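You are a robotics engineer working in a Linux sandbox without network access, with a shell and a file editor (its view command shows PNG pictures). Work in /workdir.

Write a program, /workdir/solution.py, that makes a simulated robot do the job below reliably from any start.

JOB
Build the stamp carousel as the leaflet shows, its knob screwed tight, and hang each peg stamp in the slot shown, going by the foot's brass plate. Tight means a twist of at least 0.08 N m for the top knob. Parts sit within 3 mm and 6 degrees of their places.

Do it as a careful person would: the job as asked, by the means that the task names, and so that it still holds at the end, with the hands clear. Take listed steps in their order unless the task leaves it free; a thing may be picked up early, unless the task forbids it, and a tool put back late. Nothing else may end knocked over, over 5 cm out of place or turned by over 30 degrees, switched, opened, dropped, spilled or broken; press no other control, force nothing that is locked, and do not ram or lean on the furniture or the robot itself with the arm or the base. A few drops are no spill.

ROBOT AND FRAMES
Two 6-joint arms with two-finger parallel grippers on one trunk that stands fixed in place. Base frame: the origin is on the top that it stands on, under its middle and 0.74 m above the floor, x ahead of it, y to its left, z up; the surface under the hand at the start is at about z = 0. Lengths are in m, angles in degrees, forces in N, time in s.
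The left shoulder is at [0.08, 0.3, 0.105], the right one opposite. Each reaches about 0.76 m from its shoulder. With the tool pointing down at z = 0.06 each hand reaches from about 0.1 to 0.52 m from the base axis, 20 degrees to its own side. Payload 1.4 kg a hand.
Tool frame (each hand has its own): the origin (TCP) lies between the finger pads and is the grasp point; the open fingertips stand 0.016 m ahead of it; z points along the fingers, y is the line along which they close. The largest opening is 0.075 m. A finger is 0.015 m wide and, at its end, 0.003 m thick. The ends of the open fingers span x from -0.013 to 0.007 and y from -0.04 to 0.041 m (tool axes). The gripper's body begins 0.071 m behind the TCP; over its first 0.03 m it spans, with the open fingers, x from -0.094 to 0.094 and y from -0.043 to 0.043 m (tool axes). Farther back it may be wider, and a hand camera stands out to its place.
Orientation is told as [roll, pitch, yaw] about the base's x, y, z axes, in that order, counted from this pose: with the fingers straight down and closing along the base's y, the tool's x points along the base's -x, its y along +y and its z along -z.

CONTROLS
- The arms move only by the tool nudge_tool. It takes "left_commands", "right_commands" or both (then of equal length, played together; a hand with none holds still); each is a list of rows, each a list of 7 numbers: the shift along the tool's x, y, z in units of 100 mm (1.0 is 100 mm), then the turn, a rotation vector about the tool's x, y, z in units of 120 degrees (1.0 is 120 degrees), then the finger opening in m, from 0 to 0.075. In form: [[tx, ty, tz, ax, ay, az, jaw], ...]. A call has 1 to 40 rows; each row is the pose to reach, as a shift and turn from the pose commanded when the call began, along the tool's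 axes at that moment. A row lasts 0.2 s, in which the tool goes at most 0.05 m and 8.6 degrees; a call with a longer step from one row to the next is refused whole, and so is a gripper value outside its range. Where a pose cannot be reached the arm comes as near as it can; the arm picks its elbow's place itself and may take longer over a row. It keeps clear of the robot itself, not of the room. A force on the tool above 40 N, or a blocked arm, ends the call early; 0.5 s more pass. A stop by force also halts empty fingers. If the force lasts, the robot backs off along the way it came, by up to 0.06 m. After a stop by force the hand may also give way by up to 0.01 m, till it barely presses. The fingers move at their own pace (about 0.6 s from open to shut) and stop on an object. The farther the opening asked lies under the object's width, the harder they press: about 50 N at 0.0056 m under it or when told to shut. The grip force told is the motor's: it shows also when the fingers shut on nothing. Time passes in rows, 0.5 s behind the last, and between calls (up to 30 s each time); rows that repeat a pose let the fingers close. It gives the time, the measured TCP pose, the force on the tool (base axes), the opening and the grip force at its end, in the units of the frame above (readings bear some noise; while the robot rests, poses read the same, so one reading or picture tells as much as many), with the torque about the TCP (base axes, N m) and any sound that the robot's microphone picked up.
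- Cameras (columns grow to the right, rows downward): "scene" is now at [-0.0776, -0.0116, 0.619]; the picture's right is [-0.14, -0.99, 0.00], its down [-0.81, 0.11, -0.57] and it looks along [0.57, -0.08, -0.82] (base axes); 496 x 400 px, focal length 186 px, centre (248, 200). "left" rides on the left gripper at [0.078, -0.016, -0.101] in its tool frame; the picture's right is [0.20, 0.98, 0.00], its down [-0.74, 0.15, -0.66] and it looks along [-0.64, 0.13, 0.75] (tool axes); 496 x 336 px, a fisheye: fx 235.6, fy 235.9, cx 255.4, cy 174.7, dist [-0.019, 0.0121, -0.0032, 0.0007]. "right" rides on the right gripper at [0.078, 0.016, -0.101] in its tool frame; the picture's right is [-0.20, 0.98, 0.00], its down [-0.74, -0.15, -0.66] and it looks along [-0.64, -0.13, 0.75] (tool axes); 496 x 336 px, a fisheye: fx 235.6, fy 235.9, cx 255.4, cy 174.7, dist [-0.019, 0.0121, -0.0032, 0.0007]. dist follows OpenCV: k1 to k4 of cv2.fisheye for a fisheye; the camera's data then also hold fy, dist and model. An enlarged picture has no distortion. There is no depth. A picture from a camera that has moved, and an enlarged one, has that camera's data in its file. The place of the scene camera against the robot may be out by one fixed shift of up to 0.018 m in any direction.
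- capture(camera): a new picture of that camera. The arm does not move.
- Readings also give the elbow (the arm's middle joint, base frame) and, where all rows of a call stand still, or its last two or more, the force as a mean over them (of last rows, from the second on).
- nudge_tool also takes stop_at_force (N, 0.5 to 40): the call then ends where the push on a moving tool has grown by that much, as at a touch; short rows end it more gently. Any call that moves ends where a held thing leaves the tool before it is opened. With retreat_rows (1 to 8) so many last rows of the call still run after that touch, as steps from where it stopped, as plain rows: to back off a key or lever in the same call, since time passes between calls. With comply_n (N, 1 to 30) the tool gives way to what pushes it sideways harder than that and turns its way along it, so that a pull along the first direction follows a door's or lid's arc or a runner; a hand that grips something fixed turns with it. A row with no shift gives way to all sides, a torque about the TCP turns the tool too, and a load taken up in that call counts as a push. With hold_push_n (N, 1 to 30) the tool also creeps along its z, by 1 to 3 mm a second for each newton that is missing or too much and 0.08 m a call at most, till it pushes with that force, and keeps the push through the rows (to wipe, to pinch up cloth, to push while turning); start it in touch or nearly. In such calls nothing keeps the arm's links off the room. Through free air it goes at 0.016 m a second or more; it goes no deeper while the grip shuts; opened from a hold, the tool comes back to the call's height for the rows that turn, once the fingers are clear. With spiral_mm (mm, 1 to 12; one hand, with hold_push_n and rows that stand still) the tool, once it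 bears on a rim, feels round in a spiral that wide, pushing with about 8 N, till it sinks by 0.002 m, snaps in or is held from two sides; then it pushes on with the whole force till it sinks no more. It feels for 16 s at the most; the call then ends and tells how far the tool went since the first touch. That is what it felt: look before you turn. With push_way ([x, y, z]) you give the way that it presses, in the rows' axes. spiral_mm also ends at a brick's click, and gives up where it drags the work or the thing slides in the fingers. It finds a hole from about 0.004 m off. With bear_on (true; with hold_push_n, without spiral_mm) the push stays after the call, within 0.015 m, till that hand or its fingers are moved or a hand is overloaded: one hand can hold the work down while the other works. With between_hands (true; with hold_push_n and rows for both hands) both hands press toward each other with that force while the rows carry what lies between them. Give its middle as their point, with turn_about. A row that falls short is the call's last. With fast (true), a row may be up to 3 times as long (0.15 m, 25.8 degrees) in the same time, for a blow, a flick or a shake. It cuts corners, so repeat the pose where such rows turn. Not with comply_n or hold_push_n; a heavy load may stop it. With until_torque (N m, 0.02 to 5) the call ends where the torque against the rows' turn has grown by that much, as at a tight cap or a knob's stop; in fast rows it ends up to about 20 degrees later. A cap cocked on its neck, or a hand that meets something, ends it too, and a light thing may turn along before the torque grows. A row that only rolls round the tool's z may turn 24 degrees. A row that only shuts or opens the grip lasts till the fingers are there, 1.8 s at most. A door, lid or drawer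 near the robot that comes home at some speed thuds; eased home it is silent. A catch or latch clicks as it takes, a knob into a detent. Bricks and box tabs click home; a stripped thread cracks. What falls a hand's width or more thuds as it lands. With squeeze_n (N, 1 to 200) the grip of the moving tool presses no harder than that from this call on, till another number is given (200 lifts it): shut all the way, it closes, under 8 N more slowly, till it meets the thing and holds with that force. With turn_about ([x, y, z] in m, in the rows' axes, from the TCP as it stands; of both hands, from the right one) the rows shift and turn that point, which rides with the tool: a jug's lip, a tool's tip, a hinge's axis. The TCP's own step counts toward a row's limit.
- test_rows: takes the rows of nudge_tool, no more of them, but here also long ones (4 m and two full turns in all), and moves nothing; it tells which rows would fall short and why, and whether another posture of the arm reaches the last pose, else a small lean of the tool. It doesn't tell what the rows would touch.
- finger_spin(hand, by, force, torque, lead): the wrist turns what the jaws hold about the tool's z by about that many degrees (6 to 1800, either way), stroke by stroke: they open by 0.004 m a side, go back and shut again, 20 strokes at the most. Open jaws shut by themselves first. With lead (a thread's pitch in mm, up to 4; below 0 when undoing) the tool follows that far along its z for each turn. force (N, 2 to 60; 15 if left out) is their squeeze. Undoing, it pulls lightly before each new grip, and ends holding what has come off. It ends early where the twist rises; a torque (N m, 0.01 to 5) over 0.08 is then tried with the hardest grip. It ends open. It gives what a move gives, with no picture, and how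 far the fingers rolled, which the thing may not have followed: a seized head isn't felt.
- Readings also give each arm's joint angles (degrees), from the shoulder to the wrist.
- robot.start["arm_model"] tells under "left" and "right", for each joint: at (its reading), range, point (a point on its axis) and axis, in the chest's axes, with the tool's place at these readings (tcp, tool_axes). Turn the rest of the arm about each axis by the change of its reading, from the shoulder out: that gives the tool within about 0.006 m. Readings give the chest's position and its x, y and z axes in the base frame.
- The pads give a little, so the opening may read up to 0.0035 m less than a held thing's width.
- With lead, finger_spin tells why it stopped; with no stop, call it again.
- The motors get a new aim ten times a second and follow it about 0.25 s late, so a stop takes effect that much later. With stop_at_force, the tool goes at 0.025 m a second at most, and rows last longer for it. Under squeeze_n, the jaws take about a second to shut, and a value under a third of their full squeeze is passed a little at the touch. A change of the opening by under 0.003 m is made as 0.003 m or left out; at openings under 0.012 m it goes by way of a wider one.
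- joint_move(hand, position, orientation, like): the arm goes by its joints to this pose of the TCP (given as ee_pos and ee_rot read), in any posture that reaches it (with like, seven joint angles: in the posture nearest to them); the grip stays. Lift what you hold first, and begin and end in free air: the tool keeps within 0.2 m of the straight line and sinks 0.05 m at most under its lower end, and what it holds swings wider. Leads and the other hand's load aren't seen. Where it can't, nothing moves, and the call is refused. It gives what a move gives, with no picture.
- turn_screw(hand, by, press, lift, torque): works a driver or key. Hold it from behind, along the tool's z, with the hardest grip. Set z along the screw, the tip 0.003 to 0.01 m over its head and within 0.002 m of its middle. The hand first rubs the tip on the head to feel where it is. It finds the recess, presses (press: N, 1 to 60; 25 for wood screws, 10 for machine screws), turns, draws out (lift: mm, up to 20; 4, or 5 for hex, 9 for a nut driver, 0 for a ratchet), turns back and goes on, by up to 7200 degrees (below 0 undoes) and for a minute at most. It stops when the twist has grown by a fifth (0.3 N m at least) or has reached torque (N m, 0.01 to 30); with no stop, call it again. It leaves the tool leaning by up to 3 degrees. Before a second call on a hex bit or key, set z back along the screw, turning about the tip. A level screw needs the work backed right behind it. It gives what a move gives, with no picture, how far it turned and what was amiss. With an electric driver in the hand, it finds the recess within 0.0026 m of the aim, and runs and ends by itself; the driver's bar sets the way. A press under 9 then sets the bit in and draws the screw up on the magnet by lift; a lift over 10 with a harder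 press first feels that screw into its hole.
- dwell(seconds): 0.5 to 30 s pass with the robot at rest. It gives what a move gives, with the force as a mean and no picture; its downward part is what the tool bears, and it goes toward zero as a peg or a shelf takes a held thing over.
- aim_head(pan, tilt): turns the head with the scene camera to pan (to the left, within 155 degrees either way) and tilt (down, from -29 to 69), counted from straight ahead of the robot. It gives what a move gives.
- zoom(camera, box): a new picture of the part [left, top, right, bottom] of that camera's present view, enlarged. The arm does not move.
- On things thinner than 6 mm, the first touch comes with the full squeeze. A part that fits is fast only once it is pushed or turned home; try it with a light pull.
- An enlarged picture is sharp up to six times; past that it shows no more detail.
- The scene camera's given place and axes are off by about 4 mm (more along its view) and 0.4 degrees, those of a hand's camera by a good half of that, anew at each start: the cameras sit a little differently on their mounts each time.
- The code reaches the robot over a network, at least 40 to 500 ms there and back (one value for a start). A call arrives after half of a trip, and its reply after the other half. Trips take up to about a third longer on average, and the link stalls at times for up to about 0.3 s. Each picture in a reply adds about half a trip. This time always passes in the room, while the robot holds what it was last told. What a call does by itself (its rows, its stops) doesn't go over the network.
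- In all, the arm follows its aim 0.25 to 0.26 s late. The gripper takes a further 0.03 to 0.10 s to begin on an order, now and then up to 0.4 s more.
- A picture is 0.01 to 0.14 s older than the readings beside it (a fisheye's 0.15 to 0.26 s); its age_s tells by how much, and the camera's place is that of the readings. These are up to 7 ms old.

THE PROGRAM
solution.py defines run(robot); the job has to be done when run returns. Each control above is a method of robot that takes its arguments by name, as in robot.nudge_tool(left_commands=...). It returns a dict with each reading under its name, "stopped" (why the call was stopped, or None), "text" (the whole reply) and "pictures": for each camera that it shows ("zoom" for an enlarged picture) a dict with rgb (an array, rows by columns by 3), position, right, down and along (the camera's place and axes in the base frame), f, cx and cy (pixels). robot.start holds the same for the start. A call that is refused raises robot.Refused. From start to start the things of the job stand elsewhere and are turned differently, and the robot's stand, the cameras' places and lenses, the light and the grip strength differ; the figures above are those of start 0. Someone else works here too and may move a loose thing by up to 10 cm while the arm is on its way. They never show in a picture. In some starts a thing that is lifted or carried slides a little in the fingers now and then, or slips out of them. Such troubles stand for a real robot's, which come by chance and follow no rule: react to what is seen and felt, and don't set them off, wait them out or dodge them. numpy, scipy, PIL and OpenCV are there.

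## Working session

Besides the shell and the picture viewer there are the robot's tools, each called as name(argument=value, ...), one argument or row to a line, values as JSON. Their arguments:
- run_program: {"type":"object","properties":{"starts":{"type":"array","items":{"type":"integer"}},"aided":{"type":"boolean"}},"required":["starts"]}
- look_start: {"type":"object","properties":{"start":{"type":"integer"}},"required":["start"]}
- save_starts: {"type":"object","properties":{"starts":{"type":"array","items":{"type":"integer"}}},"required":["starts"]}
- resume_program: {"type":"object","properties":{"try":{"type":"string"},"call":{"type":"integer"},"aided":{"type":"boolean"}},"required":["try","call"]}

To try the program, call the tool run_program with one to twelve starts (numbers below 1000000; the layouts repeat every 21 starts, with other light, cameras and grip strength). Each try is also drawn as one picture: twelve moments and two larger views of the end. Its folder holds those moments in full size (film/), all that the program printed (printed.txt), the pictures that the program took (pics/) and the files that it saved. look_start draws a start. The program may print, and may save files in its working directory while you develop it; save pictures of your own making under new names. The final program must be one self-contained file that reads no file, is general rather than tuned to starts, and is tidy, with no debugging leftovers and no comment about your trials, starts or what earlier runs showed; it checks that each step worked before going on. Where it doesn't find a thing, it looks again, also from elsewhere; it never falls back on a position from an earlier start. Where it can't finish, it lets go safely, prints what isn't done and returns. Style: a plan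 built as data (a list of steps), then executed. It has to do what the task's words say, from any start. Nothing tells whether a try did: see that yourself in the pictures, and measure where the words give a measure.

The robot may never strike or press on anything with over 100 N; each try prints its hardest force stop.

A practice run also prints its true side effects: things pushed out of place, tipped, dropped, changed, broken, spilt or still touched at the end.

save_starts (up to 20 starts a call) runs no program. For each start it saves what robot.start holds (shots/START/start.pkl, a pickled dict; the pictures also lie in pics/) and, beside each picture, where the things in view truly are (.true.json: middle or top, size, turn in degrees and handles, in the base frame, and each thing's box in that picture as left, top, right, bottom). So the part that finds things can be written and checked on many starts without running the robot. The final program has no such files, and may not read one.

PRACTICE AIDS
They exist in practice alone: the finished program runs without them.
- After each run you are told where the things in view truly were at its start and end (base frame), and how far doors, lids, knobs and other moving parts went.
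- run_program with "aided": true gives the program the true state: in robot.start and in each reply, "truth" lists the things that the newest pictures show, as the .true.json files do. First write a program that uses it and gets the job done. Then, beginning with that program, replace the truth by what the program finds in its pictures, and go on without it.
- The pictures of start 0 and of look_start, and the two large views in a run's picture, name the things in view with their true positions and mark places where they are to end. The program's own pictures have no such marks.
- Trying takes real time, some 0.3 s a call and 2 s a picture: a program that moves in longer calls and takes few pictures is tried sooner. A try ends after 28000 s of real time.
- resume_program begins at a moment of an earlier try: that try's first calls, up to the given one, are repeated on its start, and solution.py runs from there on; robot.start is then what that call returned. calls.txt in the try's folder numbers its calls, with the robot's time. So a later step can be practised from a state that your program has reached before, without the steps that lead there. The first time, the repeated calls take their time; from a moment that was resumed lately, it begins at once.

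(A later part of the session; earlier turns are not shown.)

```bash
cd /workdir && cat src/i_space.py src/j_grips.py
```

```text
# ---------------------------------------------------------------- room to move

def finger_points():
    z, back, thick = np.array(FINGER_SECTIONS[::-1], float).T
    points = []
    for depth in (16, 12, 8, 3, -3, -10, -18, -27, -36, -45, -54, -62):
        rear = np.interp(depth, z, back)
        for x in np.linspace(rear, 7, int(np.clip((7 - rear) / 5, 3, 9))):
            points += [[x, 0, depth, 0], [x, np.interp(depth, z, thick), depth, 0]]
    return np.array(points) * MM


def palm_balls(side):
    balls = [[x, y, -68, 6] for x in np.linspace(-88, 1, 10) for y in np.linspace(-37, 37, 8)]
    balls += [[x, y, -82, 13] for x in np.linspace(-81, -6, 5) for y in (-30, 0, 30)]
    balls += [[-44, 0, z, 32] for z in (-110, -140, -170)] + [[-84, 0, -102, 19]]
    balls += [[-16 + 88 * t, -16 * side * t, -123 + 7 * t, 8] for t in np.linspace(0, 1, 9)] + [[88, -18 * side, -112, 20]]
    return np.array(balls) * MM


def cylinders_of(part):
    """Upright cylinders around the part's pieces: height of the middle, radius, half height."""
    rows = []
    for piece in part.shape:
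        if piece.kind != 'mark':
            top = piece.points[:, 2].max()
            bottom = piece.points[:, 2].min() - piece.thickness
            rows.append([(top + bottom) / 2, np.hypot(*piece.points[:, :2].T).max(), (top - bottom) / 2])
    return np.array(rows)


def skin_points(part):
    """Points on the part's surface, as balls of no size."""
    rings = [circle(radius, middle + up * half, int(12 + radius / 0.002)) for middle, radius, half in cylinders_of(part) for up in (-1, 0, 1)]
    return np.pad(np.vstack(rings), ((0, 0), (0, 1)))


FLIGHT_FLOOR, SPINDLE_TOP = 62 * MM, DIM['foot']['z3'] * MM
FINGER_POINTS = finger_points()
PALM_BALLS = {side: palm_balls(side) for side in (1, -1)}
# The robot's mast, and the columns and base plates of its arms: middle, axis, radius, half height.
FIXTURES = [[0, 0, 0.35, 0, 0, 1, 0.065, 0.35]] + [row for y in (0.3, -0.3) for row in ([0.06, y, 0.04, 0, 0, 1, 0.055, 0.04], [0.06, y, 0.005, 0, 1, 0, 0.058, 0.124])]


def placed(balls, pose):
    return np.c_[pose(balls[:, :3]), balls[:, 3]]


def hand_balls(arm, opening, load=None):
    """Balls (x, y, z, radius) in the tool's frame for a hand and its load (part, pose in the hand)."""
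    finger = FINGER_POINTS + [0, opening / 2, 0, 0]
    balls = [finger, finger * [1, -1, 1, 1], PALM_BALLS[arm.side]]
    if load:
        balls.append(placed(skin_points(load[0]), load[1]))
    return np.vstack(balls)


def elbow_room(arm, q, balls):
    """How far a hand stays out of the zones round its own upper arm and the other shoulder, which the robot does not enter."""
    tool, joints, _ = arm.chain(q)
    points, way = tool(balls[:, :3]), unit(joints[2] - joints[1])
    along = ((points - joints[1]) @ way).clip(0, UPPER_ARM)
    own = np.linalg.norm(points - joints[1] - along[:, None] * way, axis=1) - np.interp(along, (0, 0.04), (0.048, 0.04))
    other = np.linalg.norm(points - vec(0.08, -0.3 * arm.side, 0.105), axis=1) - 0.055
    return min((np.minimum(own, other) - balls[:, 3]).min(), 0.03)


class Space:
    """The things that a hand has to keep clear of: other things on the table, the robot's fixed parts, the job's parts, and further `balls`."""

    def __init__(self, world, without=(), balls=()):
        frames, rows, self.owners = world.frames(world.belief.x), list(FIXTURES), [None] * (2 + len(FIXTURES))
        for part in world.parts.values():
            if part.known and part not in without and not part.held:
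                pose = frames[part][0]
                rows += [[*pose(middle * UP), *pose.axis, radius, half] for middle, radius, half in cylinders_of(part)]
                self.owners += [part] * len(cylinders_of(part))
        self.rows = np.array(rows + [[*ball[:3], *UP, ball[3], ball[3]] for ball in balls])
        self.clutter, self.fence = world.clutter, world.fence
        self.floor = FLIGHT_FLOOR if world.foot.known else SPINDLE_TOP + 0.025

    def gaps(self, pose, balls):
        """The distance of the balls from the table, from the clutter and from each other thing, up to 3 cm."""
        points, radii = pose(balls[:, :3]), balls[:, 3:]
        size = np.hypot(self.rows[:, 6], self.rows[:, 7])[:, None] + 0.03
        near = np.all((self.rows[:, :3] + size > (points - radii).min(0)) & (self.rows[:, :3] - size < (points + radii).max(0)), 1)
        middle, axis, (radius, half) = self.rows[near, :3], self.rows[near, 3:6], self.rows[near, 6:].T
        along = points @ axis.T - np.sum(middle * axis, 1)
        square_distance = np.sum(points ** 2, 1)[:, None] - 2 * points @ middle.T + np.sum(middle ** 2, 1)
        side, end = np.sqrt(np.maximum(square_distance - along ** 2, 0)) - radius, np.abs(along) - half
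        distance = np.minimum(np.maximum(side, end), 0) + np.hypot(np.maximum(side, 0), np.maximum(end, 0))
        gaps = np.full(len(self.rows), 0.03)
        gaps[near] = (distance - radii).min(0)
        clutter = min((((points @ faces[:, :3].T + faces[:, 3]).max(1, keepdims=True) - radii).min() for faces in self.clutter), default=1)
        return np.minimum(np.r_[(points[:, 2:] - radii).min(), clutter, gaps], 0.03)

    def room(self, arm, pose, balls):
        """The gaps of an arm's hand, followed by that to the robot's own arms."""
        return np.r_[self.gaps(pose, balls), elbow_room(arm, arm.joints_for(pose), balls)]

    def neighbours(self, poses, balls, within):
        """The loose parts that come this near to the balls at any of these poses, the nearest first."""
        gaps = np.min([self.gaps(pose, balls) for pose in poses], 0)
        near = dict.fromkeys(self.owners[k] for k in np.argsort(gaps) if gaps[k] < within)
        return [part for part in near if part and part.loose and part.name != 'foot']

    def screening(self, eye, point):
        """How much stands in the line of sight: 0 for nothing, 1 or more for each thing that blocks it."""
        sight = np.pad(np.linspace(eye, point, 30), ((0, 0), (0, 1)))
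        return float(np.sum(np.maximum(0, 1 - self.gaps(Pose(), sight)[1:] / 0.012)))

    def outreach(self, pose, balls):
        """How far low parts of the hand stand out of the area where the parts were laid out."""
        points = pose(balls[:, :3])
        beyond = (points[:, :2] @ self.fence[:, :2].T + self.fence[:, 2]).max(1) + balls[:, 3]
        return float((beyond - 0.3 * (points[:, 2] - balls[:, 3])).max())


def fence_around(points):
    """The sides (normal, offset) of the smallest box along the base's axes that holds these places."""
    low, high = np.min(points, 0), np.max(points, 0)
    return np.array([[1, 0, -high[0]], [0, 1, -high[1]], [-1, 0, 0.0], [0, -1, low[1]]])


def line(a, b, step=0.012):
    """Poses from a to b, without a."""
    twist = a.twist_to(b)
    count = int(np.ceil(max(norm(twist[:3]) / step, norm(twist[3:]) / (5 * DEG), 1)))
    return [a.nudged(twist * (k + 1) / count) for k in range(count)]


def swing(arm, a, b):
    """Tool poses on the way between two sets of joint angles, without the first."""
    count = int(np.ceil(max(np.abs(b - a).max() / (4 * DEG), norm(arm.pose_at(a).p - arm.pose_at(b).p) / 0.012, 1)))
    return [arm.pose_at(a + (b - a) * (k + 1) / count) for k in range(count)]


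def raised(arm, pose, height):
    """Joint angles for this pose lifted to a height, drawn away from the nearer shoulder, and leaning out as far as that takes."""
    rise, away = max(0, height - pose.p[2]), (pose.p - arm.shoulder * [1, arm.side * np.sign(pose.p[1]), 1]) * [1, 1, 0]
    top = pose.p + rise * UP + np.clip(0.17 - norm(away), 0, 2 * rise) * unit(away)
    across = np.cross(unit((top - arm.shoulder) * [1, 1, 0]), UP)
    for lean in np.arange(0, 61, 4) * DEG:
        q = arm.joints_for(Pose(top, rot(across * lean) @ pose.R))
        if joint_margin(q) > (3 * DEG if rise else 0):
            return q
    return None


def route(space, arm, start, goal, balls):
    """The lowest way from one pose to another that keeps well clear of everything, or None."""
    first, last = arm.joints_for(start), arm.joints_for(goal)
    if first is None or joint_margin(last) < 0:
        return None
    ends = [(pose.p, space.room(arm, pose, balls)) for pose in (start, goal)]
    best, best_slack, tops = None, -0.008, [first, last]
    lowest = min(max(pose.p[2], pose.p[2] + space.floor - (pose(balls[:, :3])[:, 2] - balls[:, 3]).min()) for pose in (start, goal))
    for height in np.arange(lowest, max(0.3, lowest, start.p[2], goal.p[2]) + 0.01, 0.015):
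        tops = [top if q is None else q for top, q in zip(tops, (raised(arm, start, height), raised(arm, goal, height)))]
        corners = [first, *tops, last]
        legs = [swing(arm, a, b) for a, b in zip(corners, corners[1:]) if norm(a - b) > 1e-4]
        slack = 0.0
        for pose in (pose for leg in legs for pose in leg):
            wanted = np.min([gaps - 0.002 + 0.1 * norm(pose.p - p) for p, gaps in ends], 0).clip(None, 0.016)
            gaps = space.room(arm, pose, balls)
            slack = min(slack, (gaps - wanted).min() if np.all(gaps > wanted.clip(None, 0.004)) else -1)
            if slack < best_slack:
                break
        if slack == 0:
            return legs
        if slack > best_slack:
            best, best_slack = legs, slack
    return best
# ---------------------------------------------------------------- choosing how to hold a part

FINGER_END, PAD, HOVER, STROKE = vec(2, 0, 16) * MM, vec(1, 0, 11) * MM, 40 * MM, 100 * DEG
SPINS = np.arange(36) * 10 * DEG
# For each kind of part: its width where it is held, and how far above its underside the fingers end.
HOLD = dict(collar=(26, 1.0), sleeve=(20.6, 23), lwheel=(23.6, 6), swheel=(23.6, 6), knob=(26.2, 9), lstamp=(19.8, 35.5), sstamp=(17.2, 30))
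# For a part that lies on its side: its width and the distance from its underside at the places where it can be held.
HOLD_ACROSS = dict(collar=[(26, 1)], sleeve=[(20.6, 7), (20.6, 28)], knob=[(25.8, 7), (25.8, 15)],
                   lstamp=[(27.8, 7), (19.8, 41)], sstamp=[(20, 5), (17.2, 35)])


class Grip:
    """One arm's way to hold a part; `on_part` is the tool's pose in the part's frame."""

    def __init__(self, arm, part, on_part, width):
        self.arm, self.part, self.on_part = arm, part, on_part
        self.height, self.pivot, self.tilt = on_part(FINGER_END)[2], on_part(PAD)[2], angle_between(on_part.axis, -UP)
        self.width, self.wide, self.ajar = width, width + 0.015, width + 0.009
        self.from_above, self.by_ends = self.tilt < 46 * DEG, abs(on_part.R[2, 1]) > 0.7
        self.hover = max(HOVER, FLIGHT_FLOOR - (self.height if self.from_above else 0.005))

    def tool(self, pose, spin):
        """The tool's pose for the part at `pose`, turned by `spin` about the part's axis."""
        return pose @ Pose(R=rot_z(spin)) @ self.on_part

    def spin_on(self, pose):
        """The spin that the hand now has on the part at `pose`."""
        return rotvec(self.tool(pose, 0).R.T @ self.arm.pose.R) @ self.on_part.R[2]

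    def arc(self, pose, first, last):
        """Tool poses from one spin to another, the short way round."""
        return [self.tool(pose, first + wrap(last - first) * share) for share in np.linspace(0, 1, 21)[1:]]


def grip_from_above(arm, part, tilt):
    width, height = vec(*HOLD[part.kind]) * MM
    height += max(5 * MM * np.sin(tilt), -9 * MM * np.sin(tilt))
    return Grip(arm, part, Pose(height * UP, tool_axes(0, tilt)) @ Pose(-FINGER_END), width)


def grips_on_table(arm, part, pose, tilts):
    """The grips on a part as it stands or lies. A lying one can be held across or by its two ends."""
    if abs(pose.axis[2]) > 0.5:
        grips = [grip_from_above(arm, part, tilt * DEG) for tilt in tilts]
        return grips if upright(pose) else [Grip(arm, part, on_its_head(part) @ grip.on_part, grip.width) for grip in grips]
    holds = [(width * MM, along * MM, 0) for width, along in HOLD_ACROSS[part.kind]] + [(2 * part.middle, part.middle, np.pi / 2)]
    return [Grip(arm, part, pose.inverse() @ Pose(pose(along * UP), tool_axes(yaw + way, tilt * DEG)) @ Pose(-PAD), width)
            for width, along, way in holds for yaw in azimuth(pose.axis) + vec(0, np.pi) for tilt in (-24, -15, -4, 8, 20, 32, 42)]


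def spins_on_table(pose):
    return SPINS if abs(pose.axis[2]) > 0.5 else SPINS[:1]


def unease(arm, checks):
    """The cost of a move [(space, tool pose, balls)]: nearness to things, limits, and poses that went wrong."""
    margin, strain, reach, gaps, palm = np.pi, 0.0, 0.0, {}, PALM_BALLS[arm.side]
    for _, pose, _ in checks:
        q = arm.joints_for(pose)
        margin = min(margin, joint_margin(q))
        if margin < 2.5 * DEG or spare_reach(q) < 12 * MM or (pose(palm[:, :3])[:, 2] - palm[:, 3]).min() < 10 * MM:
            return np.inf
        stretch = max(0, 0.06 - spare_reach(q))
        strain = max(strain, ((q[4] - np.pi / 2) / (50 * DEG)) ** 2 + (q[5] / (100 * DEG)) ** 2 + (stretch / 0.015) ** 2)
    for space, pose, balls in checks:
        gaps[space] = np.minimum(gaps.get(space, 1.0), space.room(arm, pose, balls)[1:])
        if gaps[space].min() < 0.8 * MM:
            return np.inf
        reach = max(reach, space.outreach(pose, balls))
    crowding = sum(np.sum((np.maximum(0, 12 - gap / MM) / 3.5) ** 2) for gap in gaps.values())
    repeats = sum(5 * np.exp(-(norm(twist[3:]) / (25 * DEG)) ** 2 - (norm(twist[:2]) / 0.05) ** 2) for twist in map(pose.twist_to, arm.mishaps))
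    return crowding + repeats + (max(0, 12 - margin / DEG) / 4) ** 2 + (max(0, reach / MM - 15) / 10) ** 2 + 0.5 * strain


class Pick:
    """A way to take a part: the grip, its spin about the part, and a sideways shift before the lift.

    `cost` is that of the whole move, `crowding` that of the taking alone.
    """

    def __init__(self, cost, crowding, grip, spin, way_out):
        self.cost, self.crowding, self.grip, self.spin, self.way_out = cost, crowding, grip, spin, way_out


def way_out(world, part, space):
    """A sideways shift after which the part can be lifted straight up."""
    pose, skin = world.pose(part), skin_points(part)
    away = unit((pose.p - world.pose(world.foot).p) * [1, 1, 0])
    shifts = [0 * UP] + [length * rot_z(angle * DEG) @ away for length in (0.008, 0.016, 0.028) for angle in (0, 40, -40)]
    room = [min(space.gaps(pose.shifted(shift + up * UP), skin)[1:].min() for up in (0.003, 0.02, HOVER, 0.06)) for shift in shifts]
    return shifts[int(np.argmax(np.minimum(room, 0.005)))]


def choose_pick(world, part, seat, arms):
    """The easiest way to take the part from the table so that it can go to its seat, or None."""
    space, pose, best = Space(world, [part]), world.pose(part), Pick(1e3, 0, None, 0, 0 * UP)
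    out, spins = way_out(world, part, space), spins_on_table(pose)
    for arm in arms:
        for grip in grips_on_table(arm, part, pose, seat.tilts):
            spread, shut = hand_balls(arm, grip.wide), hand_balls(arm, grip.width)
            tools = [grip.tool(pose, spin) for spin in spins]
            picks = np.array([unease(arm, [(space, tool.shifted(up * UP), spread) for up in (0, 0.012, 0.025, grip.hover)]
                                     + [(space, tool.shifted(out + up * UP), shut) for up in ((0.003, HOVER) if out.any() else ())])
                              for tool in tools])
            price = seat.price(grip) if picks.min() < best.cost else np.inf
            if picks.min() + price < best.cost:
                screening = vec(*(space.screening(tool(arm.mount.p) + 0.016 * UP, pose(grip.pivot * UP)) for tool in tools))
                costs = (picks + 2 * screening)[:, None] + [seat.cost(grip, spin) for spin in seat.spins] + price
                if part.keyed:
                    costs[np.abs(wrap(spins[:, None] - seat.spins, np.pi / 2)) > DEG] = np.inf
                if costs.min() < best.cost:
                    k = costs.min(1).argmin()
                    best = Pick(costs.min(), picks[k], grip, spins[k], out)
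    return best if best.grip else None


def choose_turn(seat, grips):
    """The easiest of these grips and its turn at the seat, or None."""
    options = [(seat.price(grip) + seat.cost(grip, turn), grip, turn) for grip in grips for turn in seat.spins[::9 if grip.part.keyed else 1]]
    cost, grip, turn = min(options, key=lambda option: option[0])
    return (grip, turn) if cost < np.inf else None


class Seat:
    """A place for a part: `home` on its `parent`. It tells what a grip costs there, at each of its `spins`."""
    spins, best_tilt = SPINS, 22

    def blockers(self):
        return []

    def price(self, grip):
        """The hand's camera sees best from low down, with the fingers leaning away from it."""
        return ((grip.tilt / DEG - self.best_tilt) / 14) ** 2 + 4 * (grip.on_part.R[2, 0] > 0)


class SpindleSeat(Seat):
    """A place on the spindle, at a height above the table."""
    tilts, best_tilt = (28, 34, 22, 38, 16), 26

    def __init__(self, world, part, height):
        self.parent, self.height, self.home = world.foot, height, Pose(height * UP)
        self.space, self.foot = Space(world, [part]), world.pose(world.foot)
        self.over = self.foot.shifted((SPINDLE_TOP + 0.016) * UP)

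    def lowest(self, grip):
        """How far down the hand can take the part before the spindle's top meets the gripper."""
        return max(self.height + 1 * MM, SPINDLE_TOP + 7 * MM - grip.height - 78 * MM / np.cos(min(grip.tilt, 45 * DEG)))

    def price(self, grip):
        return super().price(grip) + ((self.lowest(grip) - self.height) / 0.025) ** 2

    def cost(self, grip, spin):
        balls = hand_balls(grip.arm, grip.ajar)
        return unease(grip.arm, [(self.space, grip.tool(pose, spin), balls) for pose in (self.foot.shifted(self.lowest(grip) * UP), self.over)])


class StudSeat(SpindleSeat):
    """The threaded stud on the spindle's top. A spin is that at which a stroke of the knob begins."""
    tilts = (26, 30, 34, 22)

    def cost(self, grip, spin):
        balls, seated = hand_balls(grip.arm, grip.wide), self.foot @ self.home
        way = [(seated, spin - STROKE), (seated, spin - STROKE / 2), (seated, spin), (self.over, spin)]
        return unease(grip.arm, [(self.space, grip.tool(*place), balls) for place in way])


class SlotSeat(Seat):
    """A wheel's slot. Its frame is that of a stamp hanging there, with x pointing out of the slot."""
    tilts = (22, 30, 14, 6, 36, -4, -14, -24)

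    def __init__(self, world, part, wheel, number):
        slots, first, radius = SLOTS[wheel]
        size, angle = DIM[part.kind], first + number * 2 * np.pi / slots
        self.parent, self.neck = world.parts[wheel], size['z3'] * MM
        self.home = Pose(radius * level(angle) + (DIM[wheel]['t'] * MM - self.neck) * UP, rot_z(angle))
        self.rim = DIM[wheel]['R'] * MM - radius
        self.entry = self.rim + (size['R'] + 4) * MM
        self.wheel, self.skin, self.space = world.pose(self.parent), skin_points(part), Space(world, [part])
        self.axes, self.over = self.wheel.R @ self.home.R, self.wheel @ self.at(0, HOVER)

    def at(self, out, up):
        return self.home @ Pose([out, 0, up])

    def blockers(self):
        """The loose parts that stand in the stamp's way into the slot."""
        return self.space.neighbours([self.wheel @ self.at(self.entry * share, 5 * MM) for share in (0, 0.5, 1)], self.skin, 4 * MM)

    def cost(self, grip, spin):
        """Beside the ease of the move, the camera should look along the slot, and not through the spindle."""
        shut, ajar = hand_balls(grip.arm, grip.width), hand_balls(grip.arm, grip.ajar)
        way = [(0, 0.0025, ajar), (0, 0.015, ajar), (0, HOVER, ajar), (self.entry / 2, 0.005, shut), (self.entry, 0.005, shut), (self.entry, HOVER, shut)]
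        tool = grip.tool(Pose(), spin)
        eye = tool(grip.arm.mount.p)
        view = 3 * tool.R[0, 1] ** 2 + 4 * (eye[0] < 0) * np.exp(-(eye[1] / eye[0] * norm(self.home.p[:2]) / 0.014) ** 2)
        return view + unease(grip.arm, [(self.space, grip.tool(self.wheel @ self.at(out, up), spin), balls) for out, up, balls in way])


class TableSeat(Seat):
    """A free place on the table."""
    tilts = (22, 30, 14, 6, 36, -4, -14, -24)

    def __init__(self, space, home):
        self.parent, self.space, self.home, self.spins = None, space, home, spins_on_table(home)

    def price(self, grip):
        return super().price(grip) if upright(self.home) else 4.0 * grip.by_ends

    def cost(self, grip, spin):
        balls = hand_balls(grip.arm, grip.wide)
        return unease(grip.arm, [(self.space, grip.tool(self.home.shifted(up * UP), spin), balls) for up in (0, 0.02, grip.hover)])


class OtherHand(Seat):
    """The other hand, which takes a toppled part by its upper end on the way to a `seat`."""
    spins, tilts = SPINS[:1], (22, 30, 14)

    def __init__(self, world, part, seat):
        self.world, self.part, self.space = world, part, Space(world, [part])
        grips = [grip_from_above(arm, part, tilt * DEG) for arm in world.arms.values() for tilt in seat.tilts[:3]]
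        self.takers = [(min([seat.cost(grip, spin) for spin in seat.spins] + [30]) + seat.price(grip), grip) for grip in grips]

    def meetings(self, held):
        """The ways (cost, grip, spin) in which the other hand gets past the one that has the part."""
        giver = placed(np.vstack([hand_balls(held.arm, opening) for opening in (held.width, held.ajar)]), held.on_part)
        for cost, grip in self.takers:
            balls = np.vstack([hand_balls(grip.arm, opening) for opening in (grip.width, grip.wide)])
            for spin in SPINS[::3] if grip.arm is not held.arm else ():
                gap = np.inf
                for back in (0, 0.015, HOVER):
                    if gap > 5 * MM:
                        taker = placed(balls, grip.tool(Pose(back * UP), spin))
                        gap = min(gap, (cdist(taker[:, :3], giver[:, :3]) - taker[:, 3:] - giver[:, 3]).min())
                if gap > 5 * MM:
                    yield cost + (max(0, 18 - gap / MM) / 3) ** 2, grip, spin

    def price(self, grip):
        return min((meeting[0] for meeting in self.meetings(grip)), default=np.inf)

    def cost(self, grip, spin):
        return 0.0

    def choose(self, held):
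        """Tries places in the air at random. Gives the part's pose, and the other hand's grip and spin, or None."""
        meetings, giver, best, least = sorted(self.meetings(held), key=lambda meeting: meeting[0])[:30], held.arm, None, np.inf
        foot, chance = self.world.pose(self.world.foot).p, np.random.default_rng(0)
        for k in range(12000 * bool(meetings)):
            cost, grip, spin = meetings[k % len(meetings)]
            point = chance.uniform((0.16, -0.16, 0.12), (0.38, 0.16, 0.27))
            yaw, tilt, roll = chance.uniform((-70, 10, -100), (70, 110, 100)) * DEG
            taker = Pose(point, tool_axes(azimuth(point - grip.arm.shoulder) + yaw, tilt) @ rot_z(roll))
            pose = taker @ grip.tool(Pose(), spin).inverse()
            tool = held.tool(pose, 0)
            cost += (point[2] / 0.12) ** 2 + 4 * np.exp(-(norm((point - foot)[:2]) / 0.11) ** 2)
            apart = giver.side * (tool(-0.2 * UP) - taker(-0.2 * UP))[1]
            if cost < least and apart > 0.12 and joint_margin(giver.solve(tool)) > 8 * DEG and joint_margin(grip.arm.solve(taker)) > 8 * DEG:
                for hand, poses in ((held, [tool]), (grip, [taker, taker.shifted(HOVER * pose.axis)])):
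                    balls = hand_balls(hand.arm, hand.wide) + [0, 0, 0, 0.012]
                    cost += unease(hand.arm, [(self.space, place, balls) for place in poses])
                    cost += 20 * (min(self.space.gaps(place, balls)[0] for place in poses) < 0.025)
                if cost < least:
                    best, least = (pose, grip, spin), cost
        return best


def spare_places(world, part, arm, count=3):
    """Roomy places on the table, away from the carousel and within easy reach of the arm, the best first."""
    space, foot = Space(world, [part]), world.pose(world.foot).p
    places = table_grid(((0.14, 0.49), (-0.28, 0.29)), 0.01).reshape(-1, 3)
    room = (np.linalg.norm(places[:, None, :2] - space.rows[:, :2], axis=2) - space.rows[:, 6]).min(1)
    room = np.minimum(room, np.linalg.norm(places - foot, axis=1) - 0.135) - cylinders_of(part)[:, 1].max()
    stretch = np.abs(np.linalg.norm((places - arm.shoulder)[:, :2], axis=1) - 0.3)
    score = np.where(room > 0.012, np.minimum(room, 0.055) - 0.5 * np.maximum(stretch - 0.06, 0), -np.inf)
    for _ in range(count):
        if score.max() > -np.inf:
            best = places[score.argmax()]
            score[np.linalg.norm(places - best, axis=1) < 0.05] = -np.inf
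            yield best
```

```bash
cd /workdir && cat src/k_moves.py src/l_look.py
```

```text
# ---------------------------------------------------------------- moving

SETTLED = np.repeat([1.5 * MM, 0.6 * DEG], 3)


def row(command, aim, jaw):
    twist = command.twist_to(aim)
    return [float(v) for v in (*(twist[:3] @ command.R / 0.1), *(twist[3:] @ command.R / (120 * DEG)), jaw)]


def parking(arm):
    return Pose([0.22, 0.36 * arm.side, 0.25], tool_axes(10 * DEG * arm.side, 35 * DEG))


class Mover:
    """Moves the arms by their true poses."""

    def __init__(self, world):
        self.world, self.arms = world, list(world.arms.values())

    def load(self, arm):
        return next((part for part in self.world.parts.values() if part.held and part.parent is arm), None)

    def other(self, arm):
        return self.arms[arm is self.arms[0]]

    def bulk(self, arm, opening=0):
        """Balls for a hand as it is now, with its load, or opened farther."""
        part = self.load(arm)
        return hand_balls(arm, max(arm.opening, opening), part and (part, self.world.local(part)))

    def play(self, arm, aims, **options):
        """Plays aims, poses as the robot should come to read them, as rows. Returns why it was stopped, if it was."""
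        before, commands = arm.reading, [aim.nudged(-arm.droop) for aim in aims]
        rows = [row(arm.command, command, arm.jaw) for command in commands]
        reply = self.world.call('nudge_tool', **{arm.name + '_commands': rows}, **options)
        stopped = reply['stopped'] or ('the arm fell short of a pose' if 'out of reach' in reply['text'] else None)
        arm.command = arm.reading.nudged(-arm.droop) if stopped else commands[-1]
        gone = before.twist_to(arm.reading)
        self.world.belief.fade(arm.name + ' play', 0.95 * np.exp(-norm(gone[:3]) / 0.1 - norm(gone[3:]) / (30 * DEG)), PLAY)
        part = self.load(arm)
        if part and stopped:
            self.world.call('dwell', seconds=1.0)
        if part and arm.opening < arm.held_width - 5 * MM:
            self.world.lose(part)
            arm.way_back = [arm.pose.shifted(HOVER * UP)]
            raise Trouble(f'{part.name} has slipped out of the fingers')
        return stopped

    def aims_along(self, arm, legs, pace):
        """Aims that take the tool along legs (lists of true poses), pausing after each. `pace` is a row's length."""
        aims, q, lag, turn_pace = [arm.aim], arm.joints, arm.lag, 7.5 * DEG * min(1, pace / 0.012)
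        for leg in legs:
            joints = [arm.joints_for(pose) for pose in leg]
            if min(joint_margin(angles) for angles in joints) < -0.5 * DEG:
                raise Trouble('a pose is out of reach')
            if abs(joints[-1][0] - q[0]) > 0.04 * DEG:
                lag = -np.sign(joints[-1][0] - q[0]) * BACKLASH
            poses = aims[-1:] + [arm.chain(angles + vec(arm.lag - lag, 0, 0, 0, 0, 0))[0] for angles in joints]
            steps = [a.twist_to(b) for a, b in zip(poses, poses[1:])]
            total = np.r_[0, np.cumsum([max(norm(step[:3]) / pace, norm(step[3:]) / turn_pace, 1e-6) for step in steps])]
            for at in np.linspace(0, total[-1], int(np.ceil(total[-1])) + 1)[1:]:
                k = min(np.searchsorted(total, at), len(steps)) - 1
                aims.append(poses[k].nudged(steps[k] * (at - total[k]) / (total[k + 1] - total[k])))
            aims.append(aims[-1])
            q = joints[-1]
        return aims[1:] + aims[-1:]

    def follow(self, arm, legs, pace=0.03, free=False):
        """Takes the tool along legs and learns how far it rests from its command; in `free` air a large miss counts in full."""
        aims = self.aims_along(arm, legs, pace)
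        for first in range(0, len(aims), 40):
            stopped = self.play(arm, aims[first:first + 40])
            if stopped:
                raise Trouble(stopped)
        miss = arm.aim.twist_to(arm.reading)
        arm.droop += 0.45 * miss.clip(-SETTLED, SETTLED) + free * (miss - miss.clip(-1.5 * SETTLED, 1.5 * SETTLED))

    def glide(self, arm, *goals, pace=0.012):
        """Straight moves from goal to goal. Returns how far the tool stays behind the last."""
        stops = [arm.pose, *goals]
        way = unit(stops[-1].p - stops[-2].p)
        self.follow(arm, [line(a, b) for a, b in zip(stops, stops[1:])], pace)
        return way @ (goals[-1].p - arm.pose.p)

    def settle(self, arm, goal, within, axes=np.eye(3)):
        """Corrects the tool till it is within these distances of the goal along these axes."""
        for _ in range(3):
            miss = arm.pose.twist_to(goal)
            if np.all(np.abs(miss[:3] @ axes) < within) and norm(miss[3:]) < 1.2 * DEG:
                break
            self.glide(arm, goal, pace=0.006)

    def set_jaw(self, arm, opening, **options):
        arm.jaw = opening
        self.play(arm, [arm.aim] * 3, **options)

    def travel(self, arm, goal, opening=None):
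        """Goes to a pose by a way that is clear of all things."""
        balls, arm.target = self.bulk(arm, opening or 0), goal
        space = Space(self.world, balls=placed(self.bulk(self.other(arm)), self.other(arm).pose))
        legs = route(space, arm, arm.pose, goal, balls)
        if legs is None:
            halves = [route(space, arm, start, end, balls) for start, end in ((arm.pose, parking(arm)), (parking(arm), goal))]
            if None in halves:
                raise Trouble('there is no clear way')
            legs = halves[0] + halves[1]
        arm.jaw, arm.way_back = opening or arm.jaw, []
        if legs:
            self.follow(arm, legs, free=True)

    def back_out(self, arm):
        """Leaves a tight place by the way that was noted for it, first letting go of what is not to be carried."""
        if arm.jaw == 0 and not self.load(arm):
            self.set_jaw(arm, min(arm.opening + 0.01, OPEN))
        way, arm.way_back = arm.way_back, []
        joints = [raised(arm, pose.shifted(-1 * MM * UP), pose.p[2]) for pose in way]
        way = [arm.pose_at(q) for q in joints if q is not None]
        if way:
            self.glide(arm, *way, pace=0.008)

    def park(self, arm):
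        if norm(arm.pose.p - parking(arm).p) > 0.02:
            self.travel(arm, parking(arm))

    def park_both(self):
        for arm in sorted(self.arms, key=lambda arm: abs(arm.pose.p[1])):
            self.park(arm)
# ---------------------------------------------------------------- looking

# Places from which the left hand's camera overlooks the table: x, y, z, yaw, tilt. The right hand's are mirrored.
LOOKOUTS = ((0.24, 0.22, 0.19, -45, 18), (0.39, 0.18, 0.19, -80, 29), (0.36, 0.09, 0.21, 10, 26), (0.23, 0.02, 0.19, -10, 22), (0.21, 0.12, 0.18, -85, 18))


class Looker(Mover):
    """Keeps track of where the parts are. `steady` holds those that were missed, but then found where they had been."""

    def __init__(self, world):
        super().__init__(world)
        self.steady = set()

    def seek(self, sighting, area=WORK_AREA):
        """Looks in a picture for the parts whose place is not known."""
        world, missing = self.world, self.world.unknown()
        if missing:
            Finder(world, sighting, area).find(missing)
        self.steady |= {part for part in missing if part.known and part.last_place is not None and norm(world.pose(part).p - part.last_place) < 4 * MM}

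    def review(self, sighting):
        """Learns from a picture and seeks the loose parts that have left their places. Returns those."""
        world = self.world
        seen = world.measure(sighting)
        built = [seen.get(part.name) for part in world.parts.values() if part.mounted or part is world.foot]
        seen['foot'] = any(built) or False not in built
        gone = [part for part in world.parts.values() if part.loose and seen.get(part.name) is False and part not in self.steady]
        for part in gone:
            world.lose(part)
        if gone:
            self.seek(sighting)
        return [part for part in gone if part not in self.steady]

    def look(self, arm):
        """A look round before the hand goes in among the parts."""
        moved = self.review(self.world.capture(arm.name))
        if moved:
            raise Trouble(' and '.join(part.name for part in moved) + ' not found in its place')

    def hover(self, arm, tool, opening):
        """Brings one open hand to a pose, with the other out of the way unless it holds something out, and looks round."""
        if not self.load(self.other(arm)):
            self.park(self.other(arm))
        self.travel(arm, tool, opening)
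        self.look(arm)

    def peer(self, arm, part, point, width=0.085):
        """A close look at a point. Tells whether the part is where it is thought to be: True, False, or None for unclear."""
        return self.world.measure(self.world.zoom(arm.name, point, width)).get(part.name)

    def lookouts(self, arm):
        """Takes the hand from lookout to lookout, and gives its camera's picture at each."""
        for x, y, z, yaw, tilt in LOOKOUTS:
            pose = Pose([x, y * arm.side, z], tool_axes(yaw * arm.side * DEG, tilt * DEG))
            if Space(self.world).gaps(pose, hand_balls(arm, OPEN)).min() > 15 * MM and joint_margin(arm.joints_for(pose)) > DEG:
                self.travel(arm, pose, OPEN)
                yield self.world.capture(arm.name)

    def get_ready(self):
        """Finds the parts, and learns where the cameras and hands truly are."""
        world = self.world
        world.call('aim_head', pan=0, tilt=55)
        self.park_both()
        world.capture('scene')
        self.seek(world.panorama())
        for part in world.parts.values():
            if part.known:
                world.lay(part, world.pose(part), 2.5, 1.5)
        world.belief.reset('scene', SCENE_DOUBT, world.belief.x[world.belief.at['scene']])
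        for arm in self.arms:
            for sighting in self.lookouts(arm):
                world.measure(sighting, ['rim 1', 'rim -1'])
                world.measure(sighting)
                self.seek(sighting)
            self.park(arm)
        self.survey()
        if not world.foot.known:
            raise Trouble('the foot is not found')
        world.fence = fence_around([world.pose(part).p[:2] for part in world.parts.values() if part.known])

    def survey(self):
        """Looks over the table from the head, and from the hands as long as a part is missing."""
        self.park_both()
        sighting = self.world.panorama()
        self.review(sighting)
        self.seek(sighting)
        if not any(part.keyed for part in self.world.unknown()):
            self.world.clutter = Finder(self.world, sighting, WORK_AREA).clutter()
        for arm in self.arms:
            if self.world.unknown() and not self.load(arm):
                for sighting in self.lookouts(arm):
                    self.world.measure(sighting)
                    self.seek(sighting)
                    if not self.world.unknown():
                        break
                self.park(arm)

    def viewpoint(self, part):
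        """An arm and a pose from which its camera has a close and free sight of a part on the table."""
        space, middle, options = Space(self.world, [part]), self.world.pose(part)(part.middle * UP), []
        for arm, yaw, back in product(self.arms, SPINS[::2], (0, 0.04, 0.08)):
            tool = Pose(middle + 0.075 * UP - back * level(yaw), tool_axes(yaw, 22 * DEG))
            cost = unease(arm, [(space, tool, hand_balls(arm, OPEN))]) + 6 * space.screening(tool(arm.mount.p), middle)
            options.append((cost + back / 0.02, arm, tool))
        cost, arm, tool = min(options, key=lambda option: option[0])
        if cost == np.inf:
            raise Trouble(f'{part.name} is out of reach')
        return arm, tool

    def examine(self, part):
        """Looks closely at a part on the table where its pose is open to doubt."""
        world, (arm, tool) = self.world, self.viewpoint(part)
        self.hover(arm, tool, OPEN)
        if part.name == 'lwheel':
            return self.square_hole(arm, part)
        middle = world.pose(part)(part.middle * UP)
        sighting = world.zoom(arm.name, middle, 0.13)
        world.lose(part)
        self.seek(sighting, middle[:2, None] + vec(-0.045, 0.045))
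        if not part.known:
            raise Trouble(f'{part.name} is not under the hand')

    def square_hole(self, arm, wheel):
        """Looks which way the wheel's square hole is turned; eight slots leave that open by 45 degrees."""
        world, top = self.world, DIM[wheel.name]['h'] * MM
        sighting = world.zoom(arm.name, world.pose(wheel)(top * UP), 0.05)
        world.measure(sighting)
        camera = world.camera(arm.name, sighting.view, world.belief.x)[0]
        ring = np.array([circle(radius * MM, top, 64) for radius in (4.7, 5.0, 5.3)])
        light = sample(sighting.image, sighting.view.project((camera.inverse() @ world.pose(wheel))(ring))).mean((0, 2))
        if light @ np.cos(4 * np.arange(64) * 2 * np.pi / 64) < 0:
            wheel.rest = wheel.rest @ Pose(R=rot_z(np.pi / 4))
```

```bash
cd /workdir && cat src/m_work.py
```

```text
# ---------------------------------------------------------------- handling the parts

SQUEEZE = 25
SLOT_LIFT, THREAD_PITCH = 6.5 * MM, 1 * MM
# The twist at which a stroke of the knob ends, well over the 0.08 N m that count as tight.
TWIST = 0.15
# Doubt (mm, degrees) of a part's place in the fingers, and of a stamp's in its slot.
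HELD, HUNG = (0.9, 0.4, 0.9, 0.8, 1.5, 0.8), (1.2, 1.2, 0.3, 1.5, 1.5, 0)


class Worker(Looker):
    """Takes and fits the parts. Each way of fitting has a second half that tells how the part sits, as `peer` does."""

    # -- taking and putting down

    def reach_round(self, part, grip, spin, opening):
        """Puts the open fingers round a part where it rests or is held out. Tells whether the part is there."""
        world, arm = self.world, grip.arm

        def goal(up):
            return grip.tool(world.pose(part), spin).shifted(up * (world.pose(part).axis if part.held else UP))

        height = 0.03 if part.mounted else grip.hover if part.loose else HOVER
        self.hover(arm, goal(height), opening)
        arm.way_back = [goal(height)]
        self.glide(arm, goal(height - 0.006), goal(0.016))
        seen = self.peer(arm, part, world.pose(part)(part.middle * UP), 0.075)
        if part.loose and not seen:
            world.lose(part)
        if not part.known or seen is False:
            return False
        self.glide(arm, goal(0), pace=0.008)
        self.settle(arm, goal(0), 1.2 * MM)
        if part.kind == 'collar' and part.loose and grip.from_above:
            self.glide(arm, goal(-3 * MM), pace=0.003)
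        return True

    def shut_on(self, part, grip):
        self.set_jaw(grip.arm, 0.0, squeeze_n=SQUEEZE)
        if abs(grip.arm.opening - grip.width + 1 * MM) > 3 * MM:
            if part.loose:
                self.world.lose(part)
            raise Trouble(f'{part.name} is not in the fingers')
        grip.arm.held_width = grip.arm.opening

    def grasp(self, part, grip, spin, opening):
        """Closes the fingers on a part, which centres it between them."""
        if not self.reach_round(part, grip, spin, opening):
            raise Trouble(f'{part.name} is not under the hand')
        self.shut_on(part, grip)
        held = grip.arm.pose.inverse() @ self.world.pose(part) @ Pose(grip.pivot * UP)
        centred = Pose(held.p * [1, 0, 1], turn_onto(held.axis, held.axis * ([0, 1, 0] if grip.by_ends else [1, 0, 1])) @ held.R)
        self.world.put(part, grip.arm, centred @ Pose(-grip.pivot * UP), HELD, grip.pivot)

    def take(self, part, pick):
        """Takes a part off the table."""
        arm = pick.grip.arm
        self.grasp(part, pick.grip, pick.spin, pick.grip.wide)
        lifts = [0.003 * UP, pick.way_out + 0.003 * UP] * int(pick.way_out.any()) + [pick.way_out + HOVER * UP]
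        arm.way_back = [arm.pose.shifted(lifts[-1])]
        self.glide(arm, *[arm.pose.shifted(lift) for lift in lifts])

    def grip_on(self, part):
        """The grip in which a part is held."""
        return Grip(part.parent, part, self.world.local(part).inverse(), part.parent.opening + 1 * MM)

    def grip_at(self, part, seat):
        """The easiest grip and turn for a part that is on its seat."""
        choice = choose_turn(seat, [grip_from_above(arm, part, tilt * DEG) for arm in self.arms for tilt in seat.tilts])
        if not choice:
            raise Trouble(f'{part.name} is out of reach')
        return choice

    def watch_hold(self, part, point, sure):
        """Measures how the part sits in the fingers, and what lies round the point. Unless `sure`, an unclear sight will do."""
        world, arm = self.world, part.parent
        world.unsettle(part, 0.6, 0.05, 0.6, 0.2, 1, 0.2)
        if part.keyed:
            world.measure(world.capture(arm.name))
        seen = self.peer(arm, part, point)
        if seen or seen is None and not sure:
            return True
        world.unsettle(part, 4, 0.3, 4, 1, 10, 1)
        world.measure(world.capture(arm.name))
        return bool(self.peer(arm, part, point))

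    def check_hold(self, part, point, sure=True):
        if not self.watch_hold(part, point, sure):
            raise Trouble(f'{part.name} is not seen in the fingers')

    def goal(self, part, parent, place, turn):
        """The tool's pose that brings the held part to a place on the parent."""
        return self.world.pose(parent) @ place @ Pose(R=rot_z(turn)) @ self.world.local(part).inverse()

    def let_go(self, grip, rise):
        """Opens the fingers and lifts the hand."""
        self.set_jaw(grip.arm, grip.ajar)
        grip.arm.way_back = [grip.arm.pose.shifted(rise * UP)]
        self.back_out(grip.arm)

    def nudge_foot(self, amount):
        """Notes that a touch may have moved the foot by so many millimetres and degrees."""
        self.world.unsettle(self.world.foot, amount, amount, 0, 0, 0, amount)

    def off_seat(self, part, seat):
        return norm(self.world.local(part)(part.pivot * UP) - seat.home(part.pivot * UP))

    def put_down(self, part, seat, grip, turn):
        """Sets a part on the table."""
        world, arm = self.world, grip.arm

        def goal(up):
            return self.goal(part, None, seat.home.shifted(up * UP), turn)

        self.travel(arm, goal(FLIGHT_FLOOR))
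        self.look(arm)
        self.watch_hold(part, world.pose(part)(part.middle * UP), True)
        arm.way_back = [goal(FLIGHT_FLOOR)]
        self.glide(arm, goal(0.01))
        self.glide(arm, goal(-2 * MM), pace=0.004)
        world.lay(part, seat.home @ Pose(R=rot_z(turn)), 2, 3)
        self.let_go(grip, grip.hover)
        self.look(arm)

    def pass_over(self, part, seat):
        """Passes a part that was picked up toppled to the other hand. Tells whether there was a way to."""
        world, held = self.world, self.grip_on(part)
        choice = OtherHand(world, part, seat).choose(held)
        if choice:
            pose, grip, spin = choice
            self.park(grip.arm)
            self.travel(held.arm, held.tool(pose, 0))
            self.watch_hold(part, world.pose(part)(part.middle * UP), True)
            world.unsettle(part, 1.5, 1.5, 1.5, 1, 1, 1)
            self.grasp(part, grip, spin, grip.wide)
            world.unsettle(part, 1, 0, 1, 1, 2, 1)
            self.set_jaw(held.arm, held.ajar)
            self.back_out(grip.arm)
            self.park(held.arm)
        return bool(choice)

    # -- the spindle

    def bring_to_spindle(self, part, turn):
        """Brings a part just over the spindle's top."""
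        self.travel(part.parent, self.goal(part, self.world.foot, Pose((SPINDLE_TOP + 0.016) * UP), turn))
        self.look(part.parent)
        self.check_hold(part, self.world.pose(self.world.foot)((SPINDLE_TOP + 0.004) * UP))
        self.glide(part.parent, self.goal(part, self.world.foot, Pose((SPINDLE_TOP + 0.005) * UP), turn))

    def lower_on_spindle(self, part, turn, start, end, slack, pace):
        """Lines a part up with the spindle at one height and lowers it toward another, till it stays behind by less than `slack`."""
        world, arm = self.world, part.parent

        def goal(height):
            return self.goal(part, world.foot, Pose(height * UP), turn)

        for _ in range(4):
            arm.way_back = [goal(SPINDLE_TOP + 0.016)]
            self.nudge_foot(0.2)
            self.check_hold(part, world.pose(world.foot)((start + 0.004) * UP), sure=False)
            self.settle(arm, goal(start), vec(0.6, 0.6, 2) * MM)
            if self.glide(arm, goal(end), pace=pace) < slack:
                return
            self.glide(arm, goal(start))
        raise Trouble(f'{part.name} does not go onto the spindle')

    def thread(self, part, seat, grip, turn):
        """Slides a collar, sleeve or wheel down the spindle."""
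        world, arm, lowest = self.world, grip.arm, seat.lowest(grip)
        self.bring_to_spindle(part, turn)
        stages = np.maximum(SPINDLE_TOP + vec(5, -7, -22) * MM, lowest)
        for start, end in zip(stages, stages[1:]):
            self.lower_on_spindle(part, turn, start, end, 3 * MM, 0.004)
        if lowest < stages[-1] - 4 * MM and self.glide(arm, self.goal(part, world.foot, Pose(lowest * UP), turn), pace=0.008) > 4 * MM:
            raise Trouble(f'{part.name} sticks on the spindle')
        self.nudge_foot(0.6)
        world.put(part, world.foot, seat.home, (0.5, 0.5, 1, 0.5, 0.5, 3) if part.keyed else (0.3, 0.3, 1, 0.3, 0.3, 0))
        self.let_go(grip, max(0.02, SPINDLE_TOP + 0.03 - arm.pose.p[2]))

    def confirm_threaded(self, part, seat, arm):
        self.world.measure(self.world.capture(arm.name))
        seen = self.peer(arm, part, self.world.pose(part)(part.middle * UP))
        return seen and bool(self.world.local(part).p[2] < seat.height + 2.8 * MM)

    # -- the slots

    def check_slot(self, part, seat, sure):
        self.world.unsettle(seat.parent, 0.1, 0.1, 0, 0.2, 0.2, 0.3)
        self.check_hold(part, self.world.pose(part)((seat.neck - 0.006) * UP), sure)

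    def hang(self, part, seat, grip, turn):
        """Slides a stamp into its slot and lets it down on its head."""
        arm, mouth = grip.arm, seat.rim + 3 * MM

        def goal(out, up=SLOT_LIFT):
            return self.goal(part, seat.parent, seat.at(out, up), turn)

        self.travel(arm, goal(seat.entry, HOVER))
        self.look(arm)
        self.check_slot(part, seat, sure=True)
        arm.way_back = [goal(seat.entry, HOVER)]
        self.glide(arm, goal(seat.entry, HOVER - 0.006), goal(seat.entry), goal(mouth))
        for _ in range(4):
            arm.way_back = [goal(seat.entry), goal(seat.entry, HOVER)]
            self.check_slot(part, seat, sure=False)
            self.settle(arm, goal(mouth), vec(2, 0.55, 2.5) * MM, seat.axes)
            if self.glide(arm, goal(seat.rim - 8 * MM), pace=0.004) < 3 * MM:
                return self.lodge(part, seat, grip, turn)
            self.glide(arm, goal(mouth))
        raise Trouble(f'{part.name} does not go into its slot')

    def lodge(self, part, seat, grip, turn):
        """Takes a stamp along its slot till it meets the end, turns the wheel square to the foot with it, and leaves it hanging."""
        world, arm, wheel = self.world, grip.arm, seat.parent

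        def goal(out, up=4.5 * MM):
            return self.goal(part, wheel, seat.at(out, up), turn)

        arm.way_back = [goal(seat.entry, SLOT_LIFT), goal(seat.entry, HOVER)]
        for beyond in vec(4.5, 8.5, 12.5) * MM:
            self.glide(arm, goal(-beyond), pace=0.004)
            end = (arm.pose.p - goal(0).p) @ seat.axes[:, 0]
            if end + beyond > 2.3 * MM:
                break
        if end > 6 * MM:
            raise Trouble(f'{part.name} sticks in its slot')
        wheel.rest = Pose(R=rot_z(-np.clip(azimuth(world.local(wheel).R[:, 0]), -4 * DEG, 4 * DEG))) @ wheel.rest
        self.glide(arm, goal(end, 0.3 * MM), pace=0.003)
        self.nudge_foot(0.4)
        world.unsettle(wheel, 0.2, 0.2, 0, 0.8, 0.8, 1.5)
        world.put(part, wheel, seat.home, HUNG, seat.neck)
        self.let_go(grip, HOVER)

    def confirm_hung(self, part, seat, arm):
        """Looks how the stamp hangs, and takes it to the slot's end if it hangs short of that."""
        world = self.world
        sighting = world.zoom(arm.name, world.pose(part)(seat.neck * UP), 0.085)
        seen = world.measure(sighting).get(part.name)
        for out in vec(5, 10, 15) * MM:
            if not seen:
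                with world.supposing():
                    world.put(part, seat.parent, seat.at(out, 0), HUNG, seat.neck)
                    tally, pose = world.fit_alone(sighting, part)
                if tally.likeness > 0.7 and tally.found > 15:
                    world.put(part, seat.parent, pose, HUNG, seat.neck)
                    seen = True
        if not seen or self.off_seat(part, seat) < 2 * MM:
            return seen
        grip, turn = self.grip_at(part, seat)
        self.grasp(part, grip, turn, grip.ajar)
        self.glide(grip.arm, grip.arm.pose.shifted(4 * MM * UP), pace=0.003)
        self.lodge(part, seat, grip, 0.0)
        return None

    # -- the knob

    def twist(self, grip, pose, turn, by, pace=0.012):
        """Turns the gripped knob clockwise. Tells whether the twist rose to its limit."""
        aims = self.aims_along(grip.arm, [grip.arc(pose, turn, turn - by)], pace)
        stopped = self.play(grip.arm, aims, until_torque=TWIST)
        if stopped and 'torque' not in stopped:
            raise Trouble(stopped)
        return bool(stopped)

    def depth_on_stud(self, part):
        """How far the held knob has sunk over the stud's tip."""
        self.check_hold(part, self.world.pose(part).p, sure=False)
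        place = (self.world.pose(self.world.foot).inverse() @ self.world.pose(part)).p
        if place[2] > SPINDLE_TOP - 0.8 * MM or norm(place[:2]) > 3.5 * MM:
            raise Trouble('the knob has missed the stud')
        return SPINDLE_TOP - place[2]

    def start_knob(self, part, seat, grip, turn):
        """Sets the knob on the stud and turns it to and fro under a light push, till a stroke forward leaves it well sunk."""
        world, pressed = self.world, SPINDLE_TOP - 7.5 * MM
        self.bring_to_spindle(part, turn)
        self.lower_on_spindle(part, turn, SPINDLE_TOP + 4 * MM, pressed, 7 * MM, 0.002)
        self.depth_on_stud(part)
        grip.arm.way_back.insert(0, grip.arm.pose)
        for aside in [0 * UP] + [2 * MM * level(angle) for angle in SPINS[::9]]:
            grip, axis = self.grip_on(part), world.pose(world.foot).shifted(pressed * UP + aside)
            if aside.any():
                self.follow(grip.arm, [grip.arc(axis, turn - STROKE, turn)], pace=0.012)
            self.twist(grip, axis, turn, STROKE)
            self.nudge_foot(0.3)
            depth = self.depth_on_stud(part)
            if depth > 2.3 * MM:
                world.put(part, world.foot, Pose((SPINDLE_TOP - depth) * UP), (0.2, 0.2, 1, 0, 0, 0))
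                return self.let_go(grip, 0.03)
        raise Trouble('the knob does not sink onto the stud')

    def tighten(self, part, seat, arm):
        """Screws the knob down stroke by stroke, till it is on its seat and a second, slow stroke meets the twist too."""
        world, stops, snug = self.world, 0, False
        grip, turn = self.grip_at(part, seat)
        if not self.reach_round(part, grip, turn, grip.wide):
            return False
        for count in range(45):
            self.shut_on(part, grip)
            push = 4 * MM if world.local(part).p[2] > SPINDLE_TOP - 4.2 * MM else 1 * MM
            stopped = self.twist(grip, world.pose(part).shifted(-push * UP), turn, *((20 * DEG, 0.003) if snug else (STROKE,)))
            self.nudge_foot(1.5 if stopped else 0.3)
            if stopped and snug:
                self.let_go(grip, 0.03)
                return True
            self.set_jaw(grip.arm, grip.wide)
            self.follow(grip.arm, [grip.arc(world.pose(part), grip.spin_on(world.pose(part)), turn)])
            if not stopped and not snug:
                part.rest = part.rest.shifted(-THREAD_PITCH * STROKE / (2 * np.pi) * UP)
            if stopped or count % 3 == 2:
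                world.unsettle(part, 0, 0, 0.7, 0, 0, 0)
                if self.peer(grip.arm, part, world.pose(part).p) is False:
                    return False
            snug, stops = stopped and self.off_seat(part, seat) < 2.7 * MM, stops + stopped
            if stops > 4:
                break
        raise Trouble('the knob does not come tight on its seat')
```

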